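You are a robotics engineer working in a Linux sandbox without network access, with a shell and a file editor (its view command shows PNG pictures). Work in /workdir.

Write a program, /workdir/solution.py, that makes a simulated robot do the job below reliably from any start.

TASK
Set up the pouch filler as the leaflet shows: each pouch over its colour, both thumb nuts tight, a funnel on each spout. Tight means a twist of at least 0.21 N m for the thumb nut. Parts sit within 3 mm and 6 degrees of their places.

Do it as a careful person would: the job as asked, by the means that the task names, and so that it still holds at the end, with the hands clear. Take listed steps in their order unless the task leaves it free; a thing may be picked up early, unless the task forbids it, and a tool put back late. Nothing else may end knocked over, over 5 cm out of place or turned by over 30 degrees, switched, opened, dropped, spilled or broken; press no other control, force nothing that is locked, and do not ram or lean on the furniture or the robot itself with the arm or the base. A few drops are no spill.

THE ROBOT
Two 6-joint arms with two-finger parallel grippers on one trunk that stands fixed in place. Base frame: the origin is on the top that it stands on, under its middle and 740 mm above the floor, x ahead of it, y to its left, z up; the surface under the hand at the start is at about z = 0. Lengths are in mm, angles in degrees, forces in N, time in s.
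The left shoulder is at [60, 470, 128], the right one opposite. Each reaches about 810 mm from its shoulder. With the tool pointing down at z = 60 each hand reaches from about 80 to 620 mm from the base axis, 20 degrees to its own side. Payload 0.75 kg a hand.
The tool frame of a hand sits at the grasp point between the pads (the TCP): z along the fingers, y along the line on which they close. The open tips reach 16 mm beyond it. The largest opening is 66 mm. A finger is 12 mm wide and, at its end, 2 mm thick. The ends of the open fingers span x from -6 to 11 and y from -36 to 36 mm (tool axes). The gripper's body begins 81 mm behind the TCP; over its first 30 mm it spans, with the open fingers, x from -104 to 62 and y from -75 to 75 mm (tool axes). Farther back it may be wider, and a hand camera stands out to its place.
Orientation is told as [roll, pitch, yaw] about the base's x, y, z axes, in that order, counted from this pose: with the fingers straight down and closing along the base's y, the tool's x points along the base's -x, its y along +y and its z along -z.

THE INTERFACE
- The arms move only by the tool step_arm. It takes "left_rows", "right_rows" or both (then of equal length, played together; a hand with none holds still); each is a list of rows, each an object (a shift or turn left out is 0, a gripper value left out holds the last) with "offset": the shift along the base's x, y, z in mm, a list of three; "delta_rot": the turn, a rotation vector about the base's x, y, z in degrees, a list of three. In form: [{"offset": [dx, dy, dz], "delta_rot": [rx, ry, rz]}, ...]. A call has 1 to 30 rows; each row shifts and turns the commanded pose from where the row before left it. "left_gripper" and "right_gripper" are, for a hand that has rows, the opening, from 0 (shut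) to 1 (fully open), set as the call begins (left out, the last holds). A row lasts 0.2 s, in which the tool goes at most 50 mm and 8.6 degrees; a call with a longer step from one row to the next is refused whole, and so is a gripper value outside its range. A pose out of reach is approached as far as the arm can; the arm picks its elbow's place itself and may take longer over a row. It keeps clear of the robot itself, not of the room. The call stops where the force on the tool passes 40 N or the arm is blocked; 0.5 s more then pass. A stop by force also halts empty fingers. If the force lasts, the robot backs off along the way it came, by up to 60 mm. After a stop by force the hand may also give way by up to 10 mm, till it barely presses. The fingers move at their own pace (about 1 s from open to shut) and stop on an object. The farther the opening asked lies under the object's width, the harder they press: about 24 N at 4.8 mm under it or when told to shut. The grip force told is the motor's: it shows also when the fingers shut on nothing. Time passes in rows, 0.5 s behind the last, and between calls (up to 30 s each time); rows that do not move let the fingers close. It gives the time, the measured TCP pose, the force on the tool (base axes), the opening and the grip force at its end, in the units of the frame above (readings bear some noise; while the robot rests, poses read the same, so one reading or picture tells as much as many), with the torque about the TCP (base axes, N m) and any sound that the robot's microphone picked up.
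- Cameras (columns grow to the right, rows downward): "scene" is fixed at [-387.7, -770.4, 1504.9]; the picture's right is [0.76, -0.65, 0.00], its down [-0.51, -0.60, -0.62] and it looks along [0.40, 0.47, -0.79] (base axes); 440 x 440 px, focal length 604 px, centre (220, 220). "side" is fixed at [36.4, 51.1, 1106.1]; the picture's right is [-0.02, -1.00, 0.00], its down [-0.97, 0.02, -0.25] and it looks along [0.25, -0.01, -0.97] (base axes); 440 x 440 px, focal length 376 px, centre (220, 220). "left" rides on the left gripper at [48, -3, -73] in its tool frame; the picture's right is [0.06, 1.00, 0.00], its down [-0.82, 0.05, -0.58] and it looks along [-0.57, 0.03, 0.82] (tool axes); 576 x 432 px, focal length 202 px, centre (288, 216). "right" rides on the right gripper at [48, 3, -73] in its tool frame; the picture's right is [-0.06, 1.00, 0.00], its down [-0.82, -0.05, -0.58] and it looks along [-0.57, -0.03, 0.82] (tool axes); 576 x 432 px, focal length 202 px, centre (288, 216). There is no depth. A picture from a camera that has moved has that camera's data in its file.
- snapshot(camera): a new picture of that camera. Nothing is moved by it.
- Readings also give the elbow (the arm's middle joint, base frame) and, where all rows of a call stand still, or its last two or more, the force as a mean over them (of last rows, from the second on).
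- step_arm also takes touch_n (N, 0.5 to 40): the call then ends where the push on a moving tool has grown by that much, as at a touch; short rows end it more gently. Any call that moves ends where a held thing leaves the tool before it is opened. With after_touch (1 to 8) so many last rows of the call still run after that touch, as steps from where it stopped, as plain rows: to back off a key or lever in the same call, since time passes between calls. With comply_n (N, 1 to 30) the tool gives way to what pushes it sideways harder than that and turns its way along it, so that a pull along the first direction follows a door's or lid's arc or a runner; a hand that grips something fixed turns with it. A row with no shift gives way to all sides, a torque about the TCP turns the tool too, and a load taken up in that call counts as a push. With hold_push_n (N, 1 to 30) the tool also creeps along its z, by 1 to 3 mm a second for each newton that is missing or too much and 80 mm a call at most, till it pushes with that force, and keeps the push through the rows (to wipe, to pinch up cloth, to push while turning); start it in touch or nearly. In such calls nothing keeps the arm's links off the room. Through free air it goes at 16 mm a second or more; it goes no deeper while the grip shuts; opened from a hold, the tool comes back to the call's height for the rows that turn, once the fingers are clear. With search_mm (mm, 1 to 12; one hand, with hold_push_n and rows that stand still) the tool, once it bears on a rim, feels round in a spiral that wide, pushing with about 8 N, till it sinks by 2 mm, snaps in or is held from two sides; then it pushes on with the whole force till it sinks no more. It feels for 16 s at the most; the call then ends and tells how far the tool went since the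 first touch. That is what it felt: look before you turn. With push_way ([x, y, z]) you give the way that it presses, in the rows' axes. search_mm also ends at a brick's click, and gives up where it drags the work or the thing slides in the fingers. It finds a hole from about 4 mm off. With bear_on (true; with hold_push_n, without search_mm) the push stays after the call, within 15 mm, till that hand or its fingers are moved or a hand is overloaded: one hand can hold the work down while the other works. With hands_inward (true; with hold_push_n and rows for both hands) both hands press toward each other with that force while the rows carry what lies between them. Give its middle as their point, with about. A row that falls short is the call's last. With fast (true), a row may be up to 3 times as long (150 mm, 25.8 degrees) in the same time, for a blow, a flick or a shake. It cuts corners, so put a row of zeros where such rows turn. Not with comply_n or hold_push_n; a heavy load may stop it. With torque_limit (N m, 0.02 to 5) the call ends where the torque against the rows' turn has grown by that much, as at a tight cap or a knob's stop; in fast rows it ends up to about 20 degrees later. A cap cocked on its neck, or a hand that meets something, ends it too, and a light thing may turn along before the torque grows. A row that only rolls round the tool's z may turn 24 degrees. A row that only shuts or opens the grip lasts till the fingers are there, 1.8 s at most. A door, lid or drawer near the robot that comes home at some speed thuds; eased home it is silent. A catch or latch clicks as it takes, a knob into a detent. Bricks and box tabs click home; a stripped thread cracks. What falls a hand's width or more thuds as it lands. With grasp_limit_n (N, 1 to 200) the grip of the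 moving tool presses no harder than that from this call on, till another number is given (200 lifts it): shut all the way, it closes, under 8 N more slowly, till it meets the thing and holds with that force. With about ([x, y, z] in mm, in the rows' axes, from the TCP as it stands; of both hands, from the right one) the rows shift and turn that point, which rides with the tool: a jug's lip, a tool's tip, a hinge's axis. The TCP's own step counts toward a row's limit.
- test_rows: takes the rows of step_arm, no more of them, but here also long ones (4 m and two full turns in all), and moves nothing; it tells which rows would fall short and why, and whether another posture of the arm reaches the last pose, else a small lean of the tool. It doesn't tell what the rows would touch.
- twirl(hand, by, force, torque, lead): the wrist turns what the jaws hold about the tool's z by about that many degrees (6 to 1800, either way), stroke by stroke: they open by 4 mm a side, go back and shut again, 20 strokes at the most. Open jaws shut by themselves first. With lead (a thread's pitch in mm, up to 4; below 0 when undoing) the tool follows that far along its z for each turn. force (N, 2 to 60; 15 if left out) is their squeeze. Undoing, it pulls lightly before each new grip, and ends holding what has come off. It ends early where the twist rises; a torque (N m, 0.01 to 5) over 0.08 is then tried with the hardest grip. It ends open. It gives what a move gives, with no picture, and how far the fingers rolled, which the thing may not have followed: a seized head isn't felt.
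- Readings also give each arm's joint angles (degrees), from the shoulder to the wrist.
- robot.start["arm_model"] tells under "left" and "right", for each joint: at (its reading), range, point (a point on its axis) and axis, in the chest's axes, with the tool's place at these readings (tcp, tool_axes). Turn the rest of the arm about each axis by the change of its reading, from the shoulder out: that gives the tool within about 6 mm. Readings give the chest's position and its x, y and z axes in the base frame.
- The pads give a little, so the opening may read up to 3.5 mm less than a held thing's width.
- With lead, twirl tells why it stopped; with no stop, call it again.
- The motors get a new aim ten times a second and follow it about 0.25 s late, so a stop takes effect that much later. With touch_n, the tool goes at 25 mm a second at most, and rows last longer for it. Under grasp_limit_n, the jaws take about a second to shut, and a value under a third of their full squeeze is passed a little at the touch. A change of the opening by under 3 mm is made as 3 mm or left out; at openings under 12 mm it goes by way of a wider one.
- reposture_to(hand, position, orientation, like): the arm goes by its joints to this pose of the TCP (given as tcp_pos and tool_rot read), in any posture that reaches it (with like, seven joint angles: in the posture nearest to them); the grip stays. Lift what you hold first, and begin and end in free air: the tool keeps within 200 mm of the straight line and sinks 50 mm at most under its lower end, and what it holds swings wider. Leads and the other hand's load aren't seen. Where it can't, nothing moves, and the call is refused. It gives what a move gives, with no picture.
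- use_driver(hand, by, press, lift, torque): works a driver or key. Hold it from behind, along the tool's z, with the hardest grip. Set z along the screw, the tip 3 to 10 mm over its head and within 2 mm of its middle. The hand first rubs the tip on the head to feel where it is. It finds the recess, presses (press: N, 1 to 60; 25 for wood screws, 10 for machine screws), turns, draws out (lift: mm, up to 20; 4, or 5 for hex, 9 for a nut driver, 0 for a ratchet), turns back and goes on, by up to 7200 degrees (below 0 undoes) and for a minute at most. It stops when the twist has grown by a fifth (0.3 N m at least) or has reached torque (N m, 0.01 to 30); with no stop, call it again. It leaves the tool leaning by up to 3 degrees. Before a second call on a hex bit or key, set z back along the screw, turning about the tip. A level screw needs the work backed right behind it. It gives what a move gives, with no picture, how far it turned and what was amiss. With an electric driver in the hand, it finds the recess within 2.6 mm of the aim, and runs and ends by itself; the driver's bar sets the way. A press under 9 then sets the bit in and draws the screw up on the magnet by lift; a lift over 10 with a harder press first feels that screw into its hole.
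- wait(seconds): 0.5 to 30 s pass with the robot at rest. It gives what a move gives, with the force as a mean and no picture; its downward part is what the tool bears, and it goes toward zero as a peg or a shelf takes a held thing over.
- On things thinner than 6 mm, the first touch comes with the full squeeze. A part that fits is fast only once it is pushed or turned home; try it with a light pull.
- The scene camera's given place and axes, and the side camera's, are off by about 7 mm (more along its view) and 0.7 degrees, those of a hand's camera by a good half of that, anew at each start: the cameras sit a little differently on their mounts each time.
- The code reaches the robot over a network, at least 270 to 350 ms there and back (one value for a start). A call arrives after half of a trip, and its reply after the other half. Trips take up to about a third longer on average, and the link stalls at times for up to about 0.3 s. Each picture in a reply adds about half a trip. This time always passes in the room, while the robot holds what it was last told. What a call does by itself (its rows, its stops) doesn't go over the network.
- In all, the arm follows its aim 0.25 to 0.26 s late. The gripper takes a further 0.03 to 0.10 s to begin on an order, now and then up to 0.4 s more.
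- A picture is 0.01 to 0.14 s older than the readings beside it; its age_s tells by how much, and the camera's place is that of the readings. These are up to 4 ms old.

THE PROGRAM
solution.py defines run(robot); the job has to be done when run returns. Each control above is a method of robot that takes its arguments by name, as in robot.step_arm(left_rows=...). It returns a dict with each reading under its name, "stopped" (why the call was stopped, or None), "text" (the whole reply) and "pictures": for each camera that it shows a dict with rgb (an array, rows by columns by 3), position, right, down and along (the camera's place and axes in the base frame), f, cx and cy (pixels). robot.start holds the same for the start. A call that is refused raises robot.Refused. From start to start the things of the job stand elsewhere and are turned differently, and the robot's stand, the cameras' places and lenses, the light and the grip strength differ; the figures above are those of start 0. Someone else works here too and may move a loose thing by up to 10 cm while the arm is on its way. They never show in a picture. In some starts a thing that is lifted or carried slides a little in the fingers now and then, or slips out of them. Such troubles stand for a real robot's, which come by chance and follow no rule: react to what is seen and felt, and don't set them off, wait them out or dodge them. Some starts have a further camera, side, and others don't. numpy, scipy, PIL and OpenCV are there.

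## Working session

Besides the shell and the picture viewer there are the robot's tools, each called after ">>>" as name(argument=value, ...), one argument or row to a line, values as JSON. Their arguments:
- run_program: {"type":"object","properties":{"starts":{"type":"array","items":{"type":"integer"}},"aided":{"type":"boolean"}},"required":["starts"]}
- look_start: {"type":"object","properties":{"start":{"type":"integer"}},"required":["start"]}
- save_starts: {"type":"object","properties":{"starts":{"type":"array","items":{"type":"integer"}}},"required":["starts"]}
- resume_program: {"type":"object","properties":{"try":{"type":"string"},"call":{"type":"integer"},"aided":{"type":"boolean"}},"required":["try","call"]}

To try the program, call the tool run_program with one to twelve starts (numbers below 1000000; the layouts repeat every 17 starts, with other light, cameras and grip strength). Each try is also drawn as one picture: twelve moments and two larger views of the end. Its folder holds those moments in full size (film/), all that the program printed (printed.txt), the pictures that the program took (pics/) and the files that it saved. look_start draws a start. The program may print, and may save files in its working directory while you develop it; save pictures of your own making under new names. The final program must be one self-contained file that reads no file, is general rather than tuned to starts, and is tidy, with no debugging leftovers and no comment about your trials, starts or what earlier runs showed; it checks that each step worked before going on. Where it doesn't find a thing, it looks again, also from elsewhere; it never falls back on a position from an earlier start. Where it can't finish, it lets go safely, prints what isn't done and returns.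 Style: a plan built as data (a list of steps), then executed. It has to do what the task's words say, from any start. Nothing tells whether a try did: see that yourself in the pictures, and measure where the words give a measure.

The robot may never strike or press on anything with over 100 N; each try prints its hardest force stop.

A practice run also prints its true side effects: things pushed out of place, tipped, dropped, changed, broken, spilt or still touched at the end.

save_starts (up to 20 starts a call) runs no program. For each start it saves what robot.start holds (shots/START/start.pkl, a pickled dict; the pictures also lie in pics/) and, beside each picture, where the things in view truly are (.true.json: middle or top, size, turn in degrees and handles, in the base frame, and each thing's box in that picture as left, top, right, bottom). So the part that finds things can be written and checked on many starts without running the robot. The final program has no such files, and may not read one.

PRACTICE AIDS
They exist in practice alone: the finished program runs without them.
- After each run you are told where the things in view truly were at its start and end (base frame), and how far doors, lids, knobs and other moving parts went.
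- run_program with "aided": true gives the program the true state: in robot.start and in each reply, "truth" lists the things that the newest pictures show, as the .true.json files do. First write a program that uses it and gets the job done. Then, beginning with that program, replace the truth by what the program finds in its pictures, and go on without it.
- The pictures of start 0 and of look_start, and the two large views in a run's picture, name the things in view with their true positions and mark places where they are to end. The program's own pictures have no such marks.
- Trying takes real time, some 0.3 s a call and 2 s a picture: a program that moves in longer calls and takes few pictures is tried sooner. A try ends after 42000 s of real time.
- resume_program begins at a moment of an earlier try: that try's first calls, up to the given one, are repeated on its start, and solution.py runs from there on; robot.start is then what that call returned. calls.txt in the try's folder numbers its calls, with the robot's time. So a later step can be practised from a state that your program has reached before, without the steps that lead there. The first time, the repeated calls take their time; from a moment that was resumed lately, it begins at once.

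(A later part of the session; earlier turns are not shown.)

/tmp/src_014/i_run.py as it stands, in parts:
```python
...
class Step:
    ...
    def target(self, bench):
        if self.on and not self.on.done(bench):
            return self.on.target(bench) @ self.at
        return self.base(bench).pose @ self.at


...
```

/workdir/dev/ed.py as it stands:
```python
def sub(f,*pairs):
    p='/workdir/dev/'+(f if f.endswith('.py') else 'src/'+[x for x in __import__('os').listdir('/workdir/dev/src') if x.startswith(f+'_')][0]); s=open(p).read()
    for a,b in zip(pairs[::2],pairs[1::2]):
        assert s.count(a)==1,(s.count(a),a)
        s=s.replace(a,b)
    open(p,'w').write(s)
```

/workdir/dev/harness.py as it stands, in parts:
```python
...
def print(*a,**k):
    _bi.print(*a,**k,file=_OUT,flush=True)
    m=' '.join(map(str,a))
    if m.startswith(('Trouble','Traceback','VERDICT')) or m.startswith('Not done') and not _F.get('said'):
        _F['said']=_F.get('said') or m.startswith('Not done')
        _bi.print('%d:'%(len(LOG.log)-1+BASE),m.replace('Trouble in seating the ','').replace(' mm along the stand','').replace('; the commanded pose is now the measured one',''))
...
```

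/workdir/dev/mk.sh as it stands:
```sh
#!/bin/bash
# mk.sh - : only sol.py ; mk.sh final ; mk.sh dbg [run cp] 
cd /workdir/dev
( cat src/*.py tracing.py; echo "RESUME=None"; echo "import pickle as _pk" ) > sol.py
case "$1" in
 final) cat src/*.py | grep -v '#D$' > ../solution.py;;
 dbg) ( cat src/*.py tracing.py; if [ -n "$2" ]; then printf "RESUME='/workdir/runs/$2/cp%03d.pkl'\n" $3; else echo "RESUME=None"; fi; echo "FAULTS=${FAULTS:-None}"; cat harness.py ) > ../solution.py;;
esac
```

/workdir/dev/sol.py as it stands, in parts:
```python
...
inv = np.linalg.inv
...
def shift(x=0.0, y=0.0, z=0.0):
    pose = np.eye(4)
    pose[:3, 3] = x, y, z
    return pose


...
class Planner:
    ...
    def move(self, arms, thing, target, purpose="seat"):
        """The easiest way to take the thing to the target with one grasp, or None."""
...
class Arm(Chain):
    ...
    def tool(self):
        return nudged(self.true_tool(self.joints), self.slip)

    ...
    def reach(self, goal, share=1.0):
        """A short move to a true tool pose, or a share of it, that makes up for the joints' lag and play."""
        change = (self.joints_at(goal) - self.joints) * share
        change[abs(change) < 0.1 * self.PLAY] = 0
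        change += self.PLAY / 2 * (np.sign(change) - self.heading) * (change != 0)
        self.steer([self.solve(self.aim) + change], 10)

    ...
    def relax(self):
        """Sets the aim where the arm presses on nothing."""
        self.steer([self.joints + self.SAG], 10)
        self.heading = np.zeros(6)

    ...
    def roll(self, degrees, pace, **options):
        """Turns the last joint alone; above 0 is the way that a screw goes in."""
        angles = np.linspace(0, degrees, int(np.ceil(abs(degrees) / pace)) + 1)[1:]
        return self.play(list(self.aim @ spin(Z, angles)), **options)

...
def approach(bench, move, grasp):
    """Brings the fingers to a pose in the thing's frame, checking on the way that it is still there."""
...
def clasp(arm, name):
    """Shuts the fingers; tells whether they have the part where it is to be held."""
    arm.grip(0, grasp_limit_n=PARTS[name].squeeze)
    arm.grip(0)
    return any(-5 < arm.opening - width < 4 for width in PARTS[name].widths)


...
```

```bash
cd /workdir/dev; cat > /tmp/e1.py <<'EOF'
from ed import sub
sub('h', '''def screw_down(arm):
    """Turns the nut between the open fingers stroke by stroke till it is tight."""
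    idle = []
    for _ in range(14):
        arm.roll(-45 * int((arm.rolled + 166) / 45), 23)
        if not clasp(arm, "nut"):
''', '''def keep_height(arm, height):
    """Brings the open hand back to the height if it has crept away from it."""
    for _ in range(3):
        miss = height - arm.tool[Z, 3]
        print(" h%.1f" % -miss, end="")  #D
        if abs(miss) < 2:
            break
        arm.reach(shift(z=miss) @ arm.tool, 0.8)
        arm.relax()


def screw_down(arm, height):
    """Turns the nut between the open fingers stroke by stroke till it is tight.

    The hand is kept at the height, since fingertips that rub on the bridge feel like a tight nut.
    """
    idle = []
    arm.relax()
    for _ in range(14):
        keep_height(arm, height)
        arm.roll(-45 * int((arm.rolled + 166) / 45), 23)
        keep_height(arm, height)
        if not clasp(arm, "nut"):
''')
sub('i', '''        approach(bench, move, inv(nut.pose) @ shift(z=target[Z, 3] + 1 - nut.pose[Z, 3]) @ move.pick)
        screw_down(move.arm)
''', '''        grasp = shift(z=target[Z, 3] + 2.5 - nut.pose[Z, 3]) @ move.pick
        approach(bench, move, inv(nut.pose) @ grasp)
        screw_down(move.arm, grasp[Z, 3])
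''')
EOF
cp /tmp/e1.py e1.py; python3 e1.py; rm e1.py; grep -n "def above" -A8 src/*.py; cat harness.py; ls ../runs/031_start145 ../runs/031_start128 | head -80
```

```text
src/a_geometry.py:139:    def above(self, tool, height):
src/a_geometry.py-140-        """The tool pose this much higher; at full stretch it leans outward, which keeps the wrist in reach."""
src/a_geometry.py-141-        wrist = tool[..., :3, 3] - HAND * tool[..., :3, 2] - self.shoulder - self.error[6:9]
src/a_geometry.py-142-        excess = norm(wrist + height * UP, axis=-1) - np.maximum(norm(wrist, axis=-1), STRETCH)
src/a_geometry.py-143-        lean = unit(np.cross(tool[..., :3, 2], wrist)) * np.maximum(excess, 0)[..., None] / 3
src/a_geometry.py-144-        steps = np.concatenate([0 * lean + height * UP, lean], -1)
src/a_geometry.py-145-        return nudged(tool.reshape(-1, 4, 4), steps.reshape(-1, 6)).reshape(tool.shape)
src/a_geometry.py-146-
src/a_geometry.py-147-    @property


import pickle as _pk, time as _time, traceback as _tb, builtins as _bi
np.set_printoptions(precision=2,suppress=True,linewidth=170)
_OUT=open('out.txt','w')
def print(*a,**k):
    _bi.print(*a,**k,file=_OUT,flush=True)
    m=' '.join(map(str,a))
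    if m.startswith(('Trouble','Traceback','VERDICT')) or m.startswith('Not done') and not _F.get('said'):
        _F['said']=_F.get('said') or m.startswith('Not done')
        _bi.print('%d:'%(len(LOG.log)-1+BASE),m.replace('Trouble in seating the ','').replace(' mm along the stand','').replace('; the commanded pose is now the measured one',''))
class Logged:
    def __init__(s,robot):
        s._r=robot; s.start=_pk.load(open(RESUME.rsplit('/',1)[0]+'/log.pkl','rb'))[0][2] if RESUME else robot.start; s.Refused=robot.Refused; s.log=[('start',{},s.start)]; s.truth={}
    def __getattr__(s,n):
        f=getattr(s._r,n)
        def g(**k):
            try: r=f(**k)
            except s.Refused as e:
                s.log.append((n,k,str(e))); raise
            s.log.append((n,k,{**r,'pictures':{c:{a:b for a,b in p.items() if a!='rgb'} for c,p in (r.get('pictures') or {}).items()}}))
            if r.get('truth'): s.truth=r['truth']
            return r
        return g
def verdict(T):
    st=[t for t in T if 'stand' in t['name']]
    if not st: return ''
    S=shift(*st[0]['centre'][:2],0)@spin(Z,st[0]['yaw']%180); out=[]
    for t in T:
        k=[k for k in ('rack','bridge','pouch','nut','small funnel') if k in t['name']]
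        if not k: continue
        k=k[0]; p=carry(inv(S),np.array([t['centre']]))[0]
        xs={'rack':[0],'bridge':[0],'nut':[-150,150]}.get(k,SLOTS_X); x=min(xs,key=lambda x:abs(x-p[0]))
        d=p-(x,0,{'rack':28,'bridge':124,'pouch':72,'nut':139}.get(k,148)); y=(t['yaw']-st[0]['yaw']+90*(k=='pouch')+90)%180-90 if k in('rack','bridge','pouch') else 0
        out.append('%s%.1f%s%s'%(k[-6:][0],norm(d),'y%d'%y if abs(y)>1 else '','t%d'%t['tilt'] if t['tilt']>1 else ''))
    return ' '.join(out)
_play=Arm.play; _F=dict(thing=None,left=0,rng=None,n=0)
def _faulty(s,poses,opening=None,**o):
    if FAULTS and s.held and opening is None and len(poses)>=5:
        rng=_F['rng']=_F['rng'] or np.random.default_rng(int(abs(LOG.start['left_tcp_pos'][1]*1000+LOG.start['right_tcp_pos'][0]*10))+FAULTS[2])
        if _F['thing']!=id(s.held.pose) and _F['thing'] is not s.held or _F.get('free'):
            _F.update(thing=s.held,free=False,left=int(rng.integers(2,6)) if rng.random()<FAULTS[0] and _F['n']<FAULTS[1] else -1)
        _F['left']-=1
        if _F['left']==0:
            _F['n']+=1; _play(s,poses[:int(rng.integers(1,len(poses)+1))]); _play(s,[s.aim]*3,min(s.opening+16,66)); _play(s,[s.aim]*3,0)
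            raise Trouble('INJECTED drop of %s at %s'%(s.held.name,(s.tool@s.held.pose)[:3,3].round()))
    if not s.held: _F['free']=True
    return _play(s,poses,opening,**o)
Arm.play=_faulty
_possible=possible_moves
def possible_moves(b,plan,step):
    if FAULTS and FAULTS[3:] and FAULTS[3]:
        for t in b.loose(step.name):
            if tilt_of(t.pose)>60 and t not in strays(b) and not _F.get(t.name): _F[t.name]=1; yield b.planner.nudge(b.arms,t)
    yield from _possible(b,plan,step)
_nudge=nudge
def nudge(b,m):
    T=lambda:[(x['centre'],x['tilt']) for x in LOG.truth or [] if TN.get(m.thing.name,m.thing.name) in x['name'] and norm(x['centre']-m.thing.middle)<110]
    A=T(); _nudge(b,m); print('VERDICT nudge',m.thing.name,(m.place-m.pick)[:3,3].round(),A,T())
_insert=insert
def insert(arm,goal,depth):
    if FAULTS and FAULTS[4:] and arm.held.name=='funnel' and np.random.random()<FAULTS[4]:
        a=np.random.random()*6.283; goal=shift(3.3*np.cos(a),3.3*np.sin(a))@goal; print('    BIAS %.0f'%np.degrees(a),end='')
    return _insert(arm,goal,depth)
_run=run
def run(robot):
    r=Logged(robot); globals()['LOG']=r; t0=_time.process_time()
    try: _run(r)
    except Exception: print('Traceback',_tb.format_exc()[-900:])
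    finally: _pk.dump(r.log,open('log.pkl','wb'))
    print('VERDICT',verdict(r.truth),'cpu %.0f'%(_time.process_time()-t0))
../runs/031_start128:
calls.txt
cp053.pkl
cp088.pkl
cp1003.pkl
cp1046.pkl
cp1080.pkl
cp125.pkl
cp168.pkl
cp205.pkl
cp263.pkl
cp304.pkl
cp346.pkl
cp389.pkl
cp429.pkl
cp472.pkl
cp512.pkl
cp553.pkl
cp631.pkl
cp718.pkl
cp763.pkl
cp800.pkl
cp876.pkl
cp920.pkl
cp962.pkl
film
film.png
log.pkl
out.txt
pics
printed.txt
solution.py
t059_approach.jpg
t062_approach.jpg
t065_approach.jpg
t072_pick.jpg
t077_put_down.jpg
t087_put_down.jpg
t092_approach.jpg
t094_approach.jpg
t096_approach.jpg
t1002_measure.jpg
t1007_approach.jpg
t1009_approach.jpg
t1012_approach.jpg
t1021_pick.jpg
t1027_seat.jpg
t1030_seat.jpg
t103_pick.jpg
t1045_measure.jpg
t109_seat.jpg
t111_seat.jpg
t124_measure.jpg
t130_approach.jpg
t133_approach.jpg
t136_approach.jpg
t146_pick.jpg
t151_seat.jpg
t153_seat.jpg
t167_measure.jpg
t172_approach.jpg
t175_approach.jpg
t178_approach.jpg
t186_pick.jpg
t189_seat.jpg
t192_seat.jpg
t204_measure.jpg
t209_approach.jpg
t212_approach.jpg
t214_approach.jpg
t222_pick.jpg
t231_seat.jpg
t234_seat.jpg
t242_seat.jpg
t245_seat.jpg
t262_measure.jpg
t268_approach.jpg
t271_approach.jpg
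t273_approach.jpg
t282_pick.jpg
```

```bash
cd /workdir/dev; ./mk.sh dbg; python3 -c "import ast;ast.parse(open('/workdir/solution.py').read())"; df -h /workdir | tail -1
```

```text
/dev/vda        252G  6.2G   75G   8% /
```

>>> run_program(
  starts=[182,183,184,185,186,187,188,189,190,191,192,193],
  aided=true,
)

```text
start 182: the program ran to its end; ended at 1549 s after 797 calls; force stops 0; side effects: none; picture: runs/032_start182/film.png
truly, at the start (base frame, mm): filling stand middle [357.0, -5.0, 71.0], turned -90.0 degrees; pouch rack middle [184.0, 280.0, 20.0], turned -10.0 degrees; blue bridge middle [192.0, -18.0, 5.0], turned -85.0 degrees; empty kale pouch middle [262.0, -359.0, 60.0], turned 47.0 degrees; small funnel middle [481.0, 396.0, 28.0], turned 35.0 degrees; empty kale pouch middle [403.0, -330.0, 60.0], turned 7.0 degrees; small funnel middle [647.0, 284.0, 28.0], turned 158.0 degrees; empty carrot pouch middle [257.0, -261.0, 60.0], turned 12.0 degrees; small funnel middle [397.0, 244.0, 33.0], turned -92.0 degrees; empty carrot pouch middle [453.0, -237.0, 60.0], turned -140.0 degrees; small funnel middle [562.0, 289.0, 28.0], turned -24.0 degrees; thumb nut middle [480.0, 145.0, 10.0], turned -162.0 degrees; thumb nut middle [481.0, 6.0, 10.0], turned 54.0 degrees; funnel holder middle [440.0, 285.0, 7.0], turned -92.0 degrees; leaflet middle [648.0, -13.0, 133.0], turned -90.0 degrees; auger middle [288.0, -460.0, 49.0], turned -90.0 degrees
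truly, at the end (base frame, mm): filling stand middle [358.0, -5.0, 71.0], turned -90.0 degrees; pouch rack middle [358.0, -5.0, 28.0], turned -90.0 degrees; blue bridge middle [357.0, -5.0, 124.0], turned -90.0 degrees; empty kale pouch middle [357.0, 23.0, 72.0], turned -177.0 degrees; small funnel middle [357.0, 24.0, 148.0], turned 59.0 degrees; empty kale pouch middle [358.0, 81.0, 72.0], turned -180.0 degrees; small funnel middle [358.0, 80.0, 148.0], turned 135.0 degrees; empty carrot pouch middle [358.0, -33.0, 72.0], turned -1.0 degrees; small funnel middle [357.0, -90.0, 148.0], turned -33.0 degrees; empty carrot pouch middle [356.0, -89.0, 72.0], turned 178.0 degrees; small funnel middle [357.0, -34.0, 148.0], turned -103.0 degrees; thumb nut middle [358.0, 145.0, 139.0], turned 88.0 degrees; thumb nut middle [358.0, -155.0, 139.0], turned -140.0 degrees; auger middle [288.0, -460.0, 49.0], turned -90.0 degrees; pusher middle [398.0, -455.0, 39.0], turned -90.0 degrees; beaker middle [488.0, -465.0, 50.0], turned -90.0 degrees
797: VERDICT r0.0 b1.0 p1.1y3 f1.1 p0.5 f0.5 p0.5 f1.1 p2.5y-2 f1.1 n0.0 n0.0 cpu 106

start 183: the program ran to its end; ended at 1718 s after 898 calls; force stops 0; side effects: none; picture: runs/032_start183/film.png
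truly, at the start (base frame, mm): filling stand middle [351.0, -16.0, 71.0], turned -92.0 degrees; pouch rack middle [193.0, 275.0, 20.0], turned 175.0 degrees; blue bridge middle [227.0, 26.0, 5.0], turned -94.0 degrees; empty kale pouch middle [476.0, -137.0, 60.0], turned 124.0 degrees; small funnel middle [411.0, 367.0, 33.0], turned -84.0 degrees; empty kale pouch middle [439.0, -308.0, 60.0], turned -7.0 degrees; small funnel middle [564.0, 441.0, 20.0], turned 132.0 degrees; empty carrot pouch middle [167.0, -246.0, 60.0], turned 40.0 degrees; small funnel middle [305.0, 393.0, 28.0], turned 19.0 degrees; empty carrot pouch middle [364.0, -228.0, 60.0], turned 2.0 degrees; small funnel middle [597.0, 265.0, 28.0], turned -77.0 degrees; thumb nut middle [502.0, 16.0, 10.0], turned -90.0 degrees; thumb nut middle [482.0, 82.0, 10.0], turned 74.0 degrees; funnel holder middle [457.0, 330.0, 7.0], turned -84.0 degrees; leaflet middle [635.0, -19.0, 133.0], turned -89.0 degrees; pusher middle [398.0, -455.0, 39.0], turned -90.0 degrees
truly, at the end (base frame, mm): filling stand middle [351.0, -16.0, 71.0], turned -92.0 degrees; pouch rack middle [352.0, -17.0, 28.0], turned 88.0 degrees; blue bridge middle [352.0, -17.0, 124.0], turned -92.0 degrees; empty kale pouch middle [355.0, 69.0, 72.0], turned -179.0 degrees; small funnel middle [350.0, -45.0, 148.0], turned 144.0 degrees; empty kale pouch middle [353.0, 11.0, 72.0], turned -3.0 degrees; small funnel middle [355.0, 68.0, 148.0], turned 17.0 degrees; empty carrot pouch middle [349.0, -101.0, 72.0], turned 177.0 degrees; small funnel middle [348.0, -102.0, 148.0], turned -115.0 degrees; empty carrot pouch middle [351.0, -45.0, 72.0], turned -4.0 degrees; small funnel middle [352.0, 12.0, 148.0], turned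 -79.0 degrees; thumb nut middle [346.0, -166.0, 139.0], turned 110.0 degrees; thumb nut middle [357.0, 134.0, 139.0], turned -70.0 degrees; auger middle [288.0, -460.0, 49.0], turned -90.0 degrees; pusher middle [398.0, -455.0, 39.0], turned -90.0 degrees; beaker middle [488.0, -465.0, 50.0], turned -90.0 degrees
898: VERDICT r1.4 b1.4 p1.1y3 f0.5 p1.8 f1.8 p1.1 f0.6 p1.1y-2 f0.5 n0.3 n0.8 cpu 109

start 184: the program ran to its end; ended at 1648 s after 875 calls; force stops 0; side effects: none; picture: runs/032_start184/film.png
truly, at the start (base frame, mm): filling stand middle [347.0, 10.0, 71.0], turned -90.0 degrees; pouch rack middle [159.0, 313.0, 20.0], turned 24.0 degrees; blue bridge middle [240.0, -5.0, 5.0], turned -90.0 degrees; empty kale pouch middle [326.0, -242.0, 60.0], turned -62.0 degrees; small funnel middle [576.0, 293.0, 28.0], turned 114.0 degrees; empty kale pouch middle [481.0, -207.0, 60.0], turned -59.0 degrees; small funnel middle [494.0, 117.0, 28.0], turned 143.0 degrees; empty carrot pouch middle [176.0, -258.0, 60.0], turned 31.0 degrees; small funnel middle [491.0, -51.0, 28.0], turned -56.0 degrees; empty carrot pouch middle [110.0, -123.0, 60.0], turned 120.0 degrees; small funnel middle [439.0, 456.0, 28.0], turned -17.0 degrees; thumb nut middle [470.0, 42.0, 10.0], turned -81.0 degrees; thumb nut middle [402.0, -204.0, 10.0], turned -169.0 degrees; pusher middle [398.0, -455.0, 39.0], turned -90.0 degrees; auger middle [288.0, -460.0, 49.0], turned -90.0 degrees; beaker middle [488.0, -465.0, 50.0], turned -90.0 degrees
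truly, at the end (base frame, mm): filling stand middle [347.0, 10.0, 71.0], turned -90.0 degrees; pouch rack middle [347.0, 10.0, 28.0], turned -90.0 degrees; blue bridge middle [348.0, 9.0, 124.0], turned -90.0 degrees; empty kale pouch middle [347.0, 96.0, 72.0], turned 0.0 degrees; small funnel middle [347.0, 38.0, 148.0], turned 118.0 degrees; empty kale pouch middle [348.0, 38.0, 72.0], turned 1.0 degrees; small funnel middle [348.0, -19.0, 148.0], turned -179.0 degrees; empty carrot pouch middle [347.0, -18.0, 72.0], turned 0.0 degrees; small funnel middle [348.0, 95.0, 148.0], turned -73.0 degrees; empty carrot pouch middle [348.0, -75.0, 72.0], turned 178.0 degrees; small funnel middle [348.0, -76.0, 148.0], turned -105.0 degrees; thumb nut middle [346.0, 160.0, 139.0], turned 135.0 degrees; thumb nut middle [349.0, -140.0, 139.0], turned -26.0 degrees; auger middle [288.0, -460.0, 49.0], turned -90.0 degrees; pusher middle [398.0, -455.0, 39.0], turned -90.0 degrees; beaker middle [488.0, -465.0, 50.0], turned -90.0 degrees
875: VERDICT r0.0 b1.4 p0.5 f0.5 p1.1 f1.1 p0.5 f1.1 p1.1y-2 f1.1 n1.0 n2.0 cpu 101

start 185: the program ran to its end; ended at 2991 s after 1537 calls; force stops 0; side effects: none; picture: runs/032_start185/film.png
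truly, at the start (base frame, mm): filling stand middle [364.0, -11.0, 71.0], turned -88.0 degrees; pouch rack middle [285.0, 334.0, 20.0], turned -88.0 degrees; blue bridge middle [241.0, 20.0, 5.0], turned -90.0 degrees; empty kale pouch middle [108.0, -47.0, 60.0], turned -18.0 degrees; small funnel middle [158.0, 269.0, 28.0], turned 18.0 degrees; empty kale pouch middle [467.0, -352.0, 60.0], turned -130.0 degrees; small funnel middle [393.0, 418.0, 28.0], turned -99.0 degrees; empty carrot pouch middle [219.0, -314.0, 60.0], turned -98.0 degrees; small funnel middle [395.0, 188.0, 24.0], turned 33.0 degrees; empty carrot pouch middle [319.0, -267.0, 60.0], turned -162.0 degrees; small funnel middle [597.0, 280.0, 28.0], turned 128.0 degrees; thumb nut middle [490.0, -193.0, 10.0], turned 71.0 degrees; thumb nut middle [483.0, -84.0, 10.0], turned -51.0 degrees; funnel holder middle [448.0, 295.0, 7.0], turned -90.0 degrees; leaflet middle [645.0, -11.0, 133.0], turned -90.0 degrees; auger middle [288.0, -460.0, 49.0], turned -90.0 degrees
truly, at the end (base frame, mm): filling stand middle [364.0, -10.0, 71.0], turned -88.0 degrees; pouch rack middle [364.0, -9.0, 28.0], turned -88.0 degrees; blue bridge middle [365.0, -9.0, 124.0], turned 92.0 degrees; empty kale pouch middle [363.0, 19.0, 72.0], turned 1.0 degrees; small funnel middle [369.0, -95.0, 148.0], turned 127.0 degrees; empty kale pouch middle [361.0, 76.0, 72.0], turned 3.0 degrees; small funnel middle [366.0, -38.0, 148.0], turned -138.0 degrees; empty carrot pouch middle [366.0, -38.0, 72.0], turned 3.0 degrees; small funnel middle [362.0, 76.0, 148.0], turned -55.0 degrees; empty carrot pouch middle [368.0, -94.0, 72.0], turned -176.0 degrees; small funnel middle [364.0, 19.0, 148.0], turned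 106.0 degrees; thumb nut middle [358.0, 140.0, 139.0], turned 160.0 degrees; thumb nut middle [371.0, -160.0, 139.0], turned -176.0 degrees; auger middle [288.0, -460.0, 49.0], turned -90.0 degrees; pusher middle [398.0, -455.0, 39.0], turned -90.0 degrees; beaker middle [488.0, -465.0, 50.0], turned -90.0 degrees
69: rack at +0: stopped in row 5 (right hand): the held thing left the tool
166: rack at +0: stopped in row 8 (left hand): the held thing left the tool
262: rack at +0: stopped in row 7 (left hand): the held thing left the tool
850: Trouble in tightening the nut at +150: the fingers missed the nut
1249: funnel at +86: stopped in row 6 (left hand): the held thing left the tool
1346: funnel at +86: stopped in row 7 (left hand): the held thing left the tool
1537: VERDICT r1.0 b1.4 p0.5 f2.1 p0.6 f1.1 p1.1 f1.1 p1.8y2 f1.1 n0.8 n1.8 cpu 282

start 186: the program ran to its end; ended at 2205 s after 1153 calls; force stops 0; side effects: none; picture: runs/032_start186/film.png
truly, at the start (base frame, mm): filling stand middle [348.0, 9.0, 71.0], turned -88.0 degrees; pouch rack middle [105.0, 263.0, 20.0], turned -11.0 degrees; blue bridge middle [219.0, 4.0, 5.0], turned -84.0 degrees; empty kale pouch middle [63.0, -149.0, 60.0], turned -17.0 degrees; small funnel middle [282.0, 407.0, 28.0], turned 91.0 degrees; empty kale pouch middle [487.0, -304.0, 60.0], turned -118.0 degrees; small funnel middle [473.0, 482.0, 28.0], turned -130.0 degrees; empty carrot pouch middle [232.0, -287.0, 60.0], turned 31.0 degrees; small funnel middle [406.0, 253.0, 33.0], turned -90.0 degrees; empty carrot pouch middle [393.0, -279.0, 60.0], turned -84.0 degrees; small funnel middle [574.0, 334.0, 28.0], turned 40.0 degrees; thumb nut middle [348.0, 216.0, 10.0],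 turned 3.0 degrees; thumb nut middle [488.0, -57.0, 10.0], turned 101.0 degrees; funnel holder middle [448.0, 295.0, 7.0], turned -90.0 degrees; leaflet middle [638.0, 24.0, 133.0], turned -88.0 degrees; pusher middle [398.0, -455.0, 39.0], turned -90.0 degrees
truly, at the end (base frame, mm): filling stand middle [347.0, 9.0, 71.0], turned -88.0 degrees; pouch rack middle [347.0, 9.0, 28.0], turned -88.0 degrees; blue bridge middle [347.0, 9.0, 124.0], turned -88.0 degrees; empty kale pouch middle [346.0, 95.0, 72.0], turned 3.0 degrees; small funnel middle [346.0, 38.0, 148.0], turned -11.0 degrees; empty kale pouch middle [347.0, 38.0, 72.0], turned 3.0 degrees; small funnel middle [349.0, -76.0, 148.0], turned 137.0 degrees; empty carrot pouch middle [348.0, -20.0, 72.0], turned 2.0 degrees; small funnel middle [345.0, 95.0, 148.0], turned 15.0 degrees; empty carrot pouch middle [350.0, -76.0, 72.0], turned 3.0 degrees; small funnel middle [348.0, -19.0, 148.0], turned -8.0 degrees; thumb nut middle [352.0, -141.0, 139.0], turned -55.0 degrees; thumb nut middle [344.0, 159.0, 139.0], turned -24.0 degrees; auger middle [288.0, -460.0, 49.0], turned -90.0 degrees; pusher middle [398.0, -455.0, 39.0], turned -90.0 degrees; beaker middle [488.0, -465.0, 50.0], turned -90.0 degrees
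726: funnel at -86: the funnel is no longer where it was seen
859: funnel at -28: stopped in row 11 (left hand): the held thing left the tool
1153: VERDICT r0.0 b0.0 p2.1 f0.5 p1.1 f1.1 p0.5 f1.1 p0.4 f0.5 n0.3 n2.2 cpu 146

start 187: the program ran to its end; ended at 1784 s after 921 calls; force stops 0; side effects: none; picture: runs/032_start187/film.png
truly, at the start (base frame, mm): filling stand middle [368.0, 49.0, 71.0], turned -89.0 degrees; pouch rack middle [294.0, 376.0, 20.0], turned -96.0 degrees; blue bridge middle [245.0, 27.0, 5.0], turned -89.0 degrees; empty kale pouch middle [123.0, 65.0, 60.0], turned 16.0 degrees; small funnel middle [459.0, 458.0, 28.0], turned 87.0 degrees; empty kale pouch middle [454.0, -312.0, 60.0], turned -89.0 degrees; small funnel middle [671.0, 290.0, 28.0], turned -48.0 degrees; empty carrot pouch middle [150.0, -305.0, 60.0], turned 144.0 degrees; small funnel middle [146.0, 266.0, 28.0], turned -176.0 degrees; empty carrot pouch middle [335.0, -224.0, 60.0], turned -176.0 degrees; small funnel middle [618.0, 440.0, 28.0], turned -162.0 degrees; thumb nut middle [171.0, 170.0, 10.0], turned -46.0 degrees; thumb nut middle [477.0, 207.0, 10.0], turned 76.0 degrees; funnel holder middle [448.0, 345.0, 7.0], turned -90.0 degrees; leaflet middle [611.0, 10.0, 133.0], turned -90.0 degrees; pusher middle [398.0, -405.0, 39.0], turned -90.0 degrees
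truly, at the end (base frame, mm): filling stand middle [374.0, 51.0, 71.0], turned -91.0 degrees; pouch rack middle [374.0, 51.0, 28.0], turned -91.0 degrees; blue bridge middle [375.0, 52.0, 124.0], turned 89.0 degrees; empty kale pouch middle [376.0, 136.0, 72.0], turned -1.0 degrees; small funnel middle [375.0, 24.0, 148.0], turned 105.0 degrees; empty kale pouch middle [375.0, 80.0, 72.0], turned 0.0 degrees; small funnel middle [376.0, 137.0, 148.0], turned -76.0 degrees; empty carrot pouch middle [373.0, -33.0, 72.0], turned -180.0 degrees; small funnel middle [374.0, -33.0, 148.0], turned -121.0 degrees; empty carrot pouch middle [375.0, 23.0, 72.0], turned -179.0 degrees; small funnel middle [376.0, 81.0, 148.0], turned -162.0 degrees; thumb nut middle [377.0, 201.0, 139.0], turned -121.0 degrees; thumb nut middle [372.0, -99.0, 139.0], turned -98.0 degrees; auger middle [288.0, -410.0, 49.0], turned -90.0 degrees; pusher middle [398.0, -405.0, 39.0], turned -90.0 degrees; wiper cage middle [283.0, -525.0, 36.0], turned -90.0 degrees
921: VERDICT r0.0 b1.4 p0.7 f2.1 p0.7 f0.7 p1.6 f2.1 p1.6y2 f2.1 n0.4 n0.6 cpu 158

start 188: the program ran to its end; ended at 2180 s after 1112 calls; force stops 0; side effects: none; picture: runs/032_start188/film.png
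truly, at the start (base frame, mm): filling stand middle [357.0, -5.0, 71.0], turned -90.0 degrees; pouch rack middle [297.0, 315.0, 20.0], turned -92.0 degrees; blue bridge middle [206.0, -5.0, 5.0], turned -79.0 degrees; empty kale pouch middle [259.0, -309.0, 60.0], turned -158.0 degrees; small funnel middle [445.0, 446.0, 28.0], turned 30.0 degrees; empty kale pouch middle [470.0, -381.0, 60.0], turned 15.0 degrees; small funnel middle [482.0, 288.0, 33.0], turned -93.0 degrees; empty carrot pouch middle [365.0, -354.0, 60.0], turned 109.0 degrees; small funnel middle [167.0, 259.0, 28.0], turned -150.0 degrees; empty carrot pouch middle [469.0, -183.0, 60.0], turned 93.0 degrees; small funnel middle [607.0, 242.0, 28.0], turned 135.0 degrees; thumb nut middle [467.0, -68.0, 10.0], turned 38.0 degrees; thumb nut middle [482.0, 69.0, 10.0], turned -58.0 degrees; funnel holder middle [438.0, 248.0, 7.0], turned -93.0 degrees; pusher middle [398.0, -455.0, 39.0], turned -90.0 degrees; auger middle [288.0, -460.0, 49.0], turned -90.0 degrees
truly, at the end (base frame, mm): filling stand middle [357.0, -5.0, 71.0], turned -90.0 degrees; pouch rack middle [358.0, -5.0, 28.0], turned 90.0 degrees; blue bridge middle [358.0, -6.0, 124.0], turned -90.0 degrees; empty kale pouch middle [359.0, 80.0, 72.0], turned 178.0 degrees; small funnel middle [358.0, 22.0, 148.0], turned -43.0 degrees; empty kale pouch middle [358.0, 22.0, 72.0], turned 179.0 degrees; small funnel middle [358.0, -35.0, 148.0], turned 131.0 degrees; empty carrot pouch middle [358.0, -91.0, 72.0], turned -179.0 degrees; small funnel middle [358.0, -91.0, 148.0], turned -53.0 degrees; empty carrot pouch middle [358.0, -34.0, 72.0], turned 180.0 degrees; small funnel middle [359.0, 79.0, 148.0], turned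 131.0 degrees; thumb nut middle [358.0, -155.0, 139.0], turned -102.0 degrees; thumb nut middle [358.0, 145.0, 139.0], turned 33.0 degrees; auger middle [288.0, -460.0, 49.0], turned -90.0 degrees; pusher middle [398.0, -455.0, 39.0], turned -90.0 degrees; beaker middle [488.0, -465.0, 50.0], turned -90.0 degrees
92: rack at +0: the nut is no longer where it was seen
283: kale at +86: stopped in row 4 (right hand): the held thing left the tool
1112: VERDICT r1.0 b1.4 p2.1y-2 f1.8 p1.8 f1.8 p1.1 f1.1 p1.1 f2.5 n1.0 n1.0 cpu 179

start 189: the program ran to its end; ended at 2081 s after 1110 calls; force stops 0; side effects: none; picture: runs/032_start189/film.png
truly, at the start (base frame, mm): filling stand middle [369.0, -7.0, 71.0], turned -88.0 degrees; pouch rack middle [283.0, 312.0, 20.0], turned -84.0 degrees; blue bridge middle [256.0, -23.0, 5.0], turned -92.0 degrees; empty kale pouch middle [122.0, -85.0, 60.0], turned 122.0 degrees; small funnel middle [168.0, 194.0, 28.0], turned -93.0 degrees; empty kale pouch middle [236.0, -330.0, 60.0], turned -133.0 degrees; small funnel middle [419.0, 426.0, 28.0], turned -38.0 degrees; empty carrot pouch middle [412.0, -323.0, 60.0], turned 55.0 degrees; small funnel middle [377.0, 198.0, 21.0], turned 155.0 degrees; empty carrot pouch middle [453.0, -232.0, 60.0], turned -175.0 degrees; small funnel middle [493.0, 155.0, 28.0], turned 53.0 degrees; thumb nut middle [108.0, 16.0, 10.0], turned -15.0 degrees; thumb nut middle [486.0, -20.0, 10.0], turned 127.0 degrees; funnel holder middle [461.0, 293.0, 7.0], turned -94.0 degrees; leaflet middle [642.0, -5.0, 133.0], turned -90.0 degrees; pusher middle [398.0, -455.0, 39.0], turned -90.0 degrees
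truly, at the end (base frame, mm): filling stand middle [369.0, -7.0, 71.0], turned -88.0 degrees; pouch rack middle [369.0, -8.0, 28.0], turned -88.0 degrees; blue bridge middle [369.0, -6.0, 124.0], turned -89.0 degrees; empty kale pouch middle [367.0, 78.0, 72.0], turned -179.0 degrees; small funnel middle [372.0, -92.0, 148.0], turned -100.0 degrees; empty kale pouch middle [368.0, 21.0, 72.0], turned 4.0 degrees; small funnel middle [370.0, -35.0, 148.0], turned -79.0 degrees; empty carrot pouch middle [370.0, -36.0, 72.0], turned 3.0 degrees; small funnel middle [366.0, 79.0, 148.0], turned -162.0 degrees; empty carrot pouch middle [372.0, -92.0, 72.0], turned -175.0 degrees; small funnel middle [368.0, 22.0, 148.0], turned 89.0 degrees; thumb nut middle [374.0, -157.0, 139.0], turned 65.0 degrees; thumb nut middle [366.0, 143.0, 139.0], turned -146.0 degrees; auger middle [288.0, -460.0, 49.0], turned -90.0 degrees; pusher middle [398.0, -455.0, 39.0], turned -90.0 degrees; beaker middle [488.0, -465.0, 50.0], turned -90.0 degrees
127: rack at +0: the nut is no longer where it was seen
1110: VERDICT r1.0 b1.0 p1.1 f0.4 p0.5y2 f0.5 p0.5 f0.6 p0.4y3 f0.5 n0.3 n2.2 cpu 142

start 190: the program ran to its end; ended at 1635 s after 871 calls; force stops 0; side effects: none; picture: runs/032_start190/film.png
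truly, at the start (base frame, mm): filling stand middle [353.0, -15.0, 71.0], turned -90.0 degrees; pouch rack middle [232.0, 346.0, 20.0], turned 60.0 degrees; blue bridge middle [242.0, -5.0, 5.0], turned -90.0 degrees; empty kale pouch middle [149.0, -266.0, 60.0], turned -13.0 degrees; small funnel middle [380.0, 435.0, 28.0], turned 95.0 degrees; empty kale pouch middle [452.0, -287.0, 60.0], turned 97.0 degrees; small funnel middle [524.0, 395.0, 28.0], turned -95.0 degrees; empty carrot pouch middle [297.0, -310.0, 60.0], turned -97.0 degrees; small funnel middle [388.0, 220.0, 33.0], turned -92.0 degrees; empty carrot pouch middle [464.0, -94.0, 60.0], turned -93.0 degrees; small funnel middle [474.0, 123.0, 28.0], turned -65.0 degrees; thumb nut middle [499.0, 50.0, 10.0], turned 49.0 degrees; thumb nut middle [141.0, -85.0, 10.0], turned 157.0 degrees; funnel holder middle [431.0, 260.0, 7.0], turned -92.0 degrees; leaflet middle [650.0, -2.0, 133.0], turned -90.0 degrees; auger middle [288.0, -460.0, 49.0], turned -90.0 degrees
truly, at the end (base frame, mm): filling stand middle [353.0, -15.0, 71.0], turned -90.0 degrees; pouch rack middle [354.0, -14.0, 28.0], turned -90.0 degrees; blue bridge middle [353.0, -14.0, 124.0], turned 90.0 degrees; empty kale pouch middle [353.0, 15.0, 72.0], turned -1.0 degrees; small funnel middle [353.0, -42.0, 148.0], turned 67.0 degrees; empty kale pouch middle [353.0, 71.0, 72.0], turned 179.0 degrees; small funnel middle [353.0, -99.0, 148.0], turned 134.0 degrees; empty carrot pouch middle [354.0, -42.0, 72.0], turned -179.0 degrees; small funnel middle [353.0, 71.0, 148.0], turned -129.0 degrees; empty carrot pouch middle [352.0, -99.0, 72.0], turned -1.0 degrees; small funnel middle [353.0, 14.0, 148.0], turned -19.0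 degrees; thumb nut middle [354.0, 135.0, 139.0], turned -179.0 degrees; thumb nut middle [353.0, -165.0, 139.0], turned -146.0 degrees; auger middle [288.0, -460.0, 49.0], turned -90.0 degrees; pusher middle [398.0, -455.0, 39.0], turned -90.0 degrees; beaker middle [488.0, -465.0, 50.0], turned -90.0 degrees
871: VERDICT r1.4 b1.0 p1.5 f1.5 p0.5 f1.5 p1.8 f0.5 p1.8 f0.5 n1.0 n0.0 cpu 159

start 191: the program ran to its end; ended at 2040 s after 1048 calls; force stops 0; side effects: none; picture: runs/032_start191/film.png
truly, at the start (base frame, mm): filling stand middle [357.0, -5.0, 71.0], turned -90.0 degrees; pouch rack middle [133.0, 301.0, 20.0], turned -159.0 degrees; blue bridge middle [240.0, -5.0, 5.0], turned -90.0 degrees; empty kale pouch middle [187.0, -330.0, 60.0], turned -78.0 degrees; small funnel middle [482.0, 198.0, 28.0], turned 79.0 degrees; empty kale pouch middle [346.0, -321.0, 60.0], turned -21.0 degrees; small funnel middle [329.0, 235.0, 28.0], turned -176.0 degrees; empty carrot pouch middle [126.0, -40.0, 60.0], turned -150.0 degrees; small funnel middle [412.0, 278.0, 33.0], turned -90.0 degrees; empty carrot pouch middle [485.0, -140.0, 60.0], turned 5.0 degrees; small funnel middle [592.0, 274.0, 28.0], turned 163.0 degrees; thumb nut middle [443.0, -305.0, 10.0], turned 118.0 degrees; thumb nut middle [439.0, -218.0, 10.0], turned 60.0 degrees; pusher middle [398.0, -455.0, 39.0], turned -90.0 degrees; auger middle [288.0, -460.0, 49.0], turned -90.0 degrees; funnel holder middle [454.0, 321.0, 7.0], turned -90.0 degrees
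truly, at the end (base frame, mm): filling stand middle [357.0, -5.0, 71.0], turned -90.0 degrees; pouch rack middle [358.0, -4.0, 28.0], turned 90.0 degrees; blue bridge middle [357.0, -5.0, 124.0], turned -90.0 degrees; empty kale pouch middle [358.0, 24.0, 72.0], turned -180.0 degrees; small funnel middle [357.0, 24.0, 148.0], turned 114.0 degrees; empty kale pouch middle [358.0, 80.0, 72.0], turned 0.0 degrees; small funnel middle [358.0, 80.0, 148.0], turned -149.0 degrees; empty carrot pouch middle [357.0, -91.0, 72.0], turned 180.0 degrees; small funnel middle [357.0, -34.0, 148.0], turned -52.0 degrees; empty carrot pouch middle [358.0, -34.0, 72.0], turned 1.0 degrees; small funnel middle [356.0, -91.0, 148.0], turned 138.0 degrees; thumb nut middle [358.0, -155.0, 139.0], turned -41.0 degrees; thumb nut middle [358.0, 145.0, 139.0], turned -116.0 degrees; auger middle [288.0, -460.0, 49.0], turned -90.0 degrees; pusher middle [398.0, -455.0, 39.0], turned -90.0 degrees; beaker middle [488.0, -465.0, 50.0], turned -90.0 degrees
170: rack at +0: the rack sits off its place
1048: VERDICT r1.4 b0.0 p1.1 f0.5 p1.1 f1.1 p0.5 f0.5 p1.1 f1.1 n1.0 n1.0 cpu 210

start 192: the program ran to its end; ended at 1618 s after 857 calls; force stops 0; side effects: none; picture: runs/032_start192/film.png
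truly, at the start (base frame, mm): filling stand middle [351.0, 10.0, 71.0], turned -91.0 degrees; pouch rack middle [282.0, 389.0, 20.0], turned -89.0 degrees; blue bridge middle [218.0, -38.0, 5.0], turned -92.0 degrees; empty kale pouch middle [398.0, -283.0, 60.0], turned -127.0 degrees; small funnel middle [615.0, 355.0, 28.0], turned 132.0 degrees; empty kale pouch middle [271.0, -354.0, 60.0], turned -42.0 degrees; small funnel middle [622.0, 256.0, 28.0], turned -19.0 degrees; empty carrot pouch middle [488.0, -173.0, 60.0], turned -67.0 degrees; small funnel middle [82.0, 117.0, 28.0], turned -114.0 degrees; empty carrot pouch middle [499.0, -314.0, 60.0], turned 85.0 degrees; small funnel middle [466.0, 388.0, 28.0], turned 84.0 degrees; thumb nut middle [506.0, 136.0, 10.0], turned -144.0 degrees; thumb nut middle [480.0, -15.0, 10.0], turned -117.0 degrees; funnel holder middle [445.0, 302.0, 7.0], turned -88.0 degrees; leaflet middle [652.0, -9.0, 133.0], turned -90.0 degrees; auger middle [288.0, -460.0, 49.0], turned -90.0 degrees
truly, at the end (base frame, mm): filling stand middle [350.0, 10.0, 71.0], turned -91.0 degrees; pouch rack middle [351.0, 10.0, 28.0], turned -91.0 degrees; blue bridge middle [350.0, 10.0, 124.0], turned -91.0 degrees; empty kale pouch middle [351.0, 96.0, 72.0], turned -1.0 degrees; small funnel middle [349.0, -18.0, 148.0], turned 138.0 degrees; empty kale pouch middle [351.0, 38.0, 72.0], turned 178.0 degrees; small funnel middle [351.0, 96.0, 148.0], turned -38.0 degrees; empty carrot pouch middle [348.0, -75.0, 72.0], turned -2.0 degrees; small funnel middle [348.0, -75.0, 148.0], turned -45.0 degrees; empty carrot pouch middle [350.0, -18.0, 72.0], turned -1.0 degrees; small funnel middle [350.0, 38.0, 148.0], turned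 70.0 degrees; thumb nut middle [354.0, 160.0, 139.0], turned -60.0 degrees; thumb nut middle [348.0, -140.0, 139.0], turned -145.0 degrees; auger middle [288.0, -460.0, 49.0], turned -90.0 degrees; pusher middle [398.0, -455.0, 39.0], turned -90.0 degrees; beaker middle [488.0, -465.0, 50.0], turned -90.0 degrees
857: VERDICT r1.0 b0.0 p0.7 f0.7 p0.7 f0.7 p0.7 f0.7 p0.7 f0.7 n1.4 n0.6 cpu 134

start 193: the program ran to its end; ended at 2208 s after 1172 calls; force stops 0; side effects: none; picture: runs/032_start193/film.png
truly, at the start (base frame, mm): filling stand middle [359.0, 12.0, 71.0], turned -93.0 degrees; pouch rack middle [309.0, 373.0, 20.0], turned -90.0 degrees; blue bridge middle [235.0, 46.0, 5.0], turned -92.0 degrees; empty kale pouch middle [188.0, -231.0, 60.0], turned 58.0 degrees; small funnel middle [80.0, 214.0, 28.0], turned 125.0 degrees; empty kale pouch middle [460.0, -364.0, 60.0], turned 61.0 degrees; small funnel middle [418.0, 489.0, 28.0], turned -136.0 degrees; empty carrot pouch middle [422.0, -251.0, 60.0], turned 89.0 degrees; small funnel middle [531.0, 444.0, 28.0], turned -174.0 degrees; empty carrot pouch middle [313.0, -229.0, 60.0], turned -140.0 degrees; small funnel middle [602.0, 255.0, 28.0], turned -41.0 degrees; thumb nut middle [468.0, 169.0, 10.0], turned -174.0 degrees; thumb nut middle [471.0, -159.0, 10.0], turned -177.0 degrees; pusher middle [398.0, -455.0, 39.0], turned -90.0 degrees; funnel holder middle [448.0, 295.0, 7.0], turned -90.0 degrees; auger middle [288.0, -460.0, 49.0], turned -90.0 degrees
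truly, at the end (base frame, mm): filling stand middle [359.0, 12.0, 71.0], turned -93.0 degrees; pouch rack middle [359.0, 12.0, 28.0], turned 87.0 degrees; blue bridge middle [358.0, 12.0, 124.0], turned 87.0 degrees; empty kale pouch middle [363.0, 98.0, 72.0], turned 175.0 degrees; small funnel middle [358.0, -16.0, 148.0], turned -109.0 degrees; empty kale pouch middle [360.0, 40.0, 72.0], turned 176.0 degrees; small funnel middle [362.0, 98.0, 148.0], turned -16.0 degrees; empty carrot pouch middle [354.0, -73.0, 72.0], turned -1.0 degrees; small funnel middle [360.0, 41.0, 148.0], turned -131.0 degrees; empty carrot pouch middle [358.0, -17.0, 72.0], turned 177.0 degrees; small funnel middle [354.0, -73.0, 148.0], turned -28.0 degrees; thumb nut middle [366.0, 161.0, 139.0], turned -151.0 degrees; thumb nut middle [352.0, -138.0, 139.0], turned -114.0 degrees; auger middle [288.0, -460.0, 49.0], turned -90.0 degrees; pusher middle [398.0, -455.0, 39.0], turned -90.0 degrees; beaker middle [488.0, -465.0, 50.0], turned -90.0 degrees
466: bridge at +0: the bridge is no longer where it was seen
598: bridge at +0: stopped in row 4 (left hand): the held thing left the tool
1172: VERDICT r0.0 b1.0 p0.8y-2 f0.7 p0.7 f1.6 p0.6y2 f0.7 p0.7 f0.6 n1.2 n0.9 cpu 158
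```

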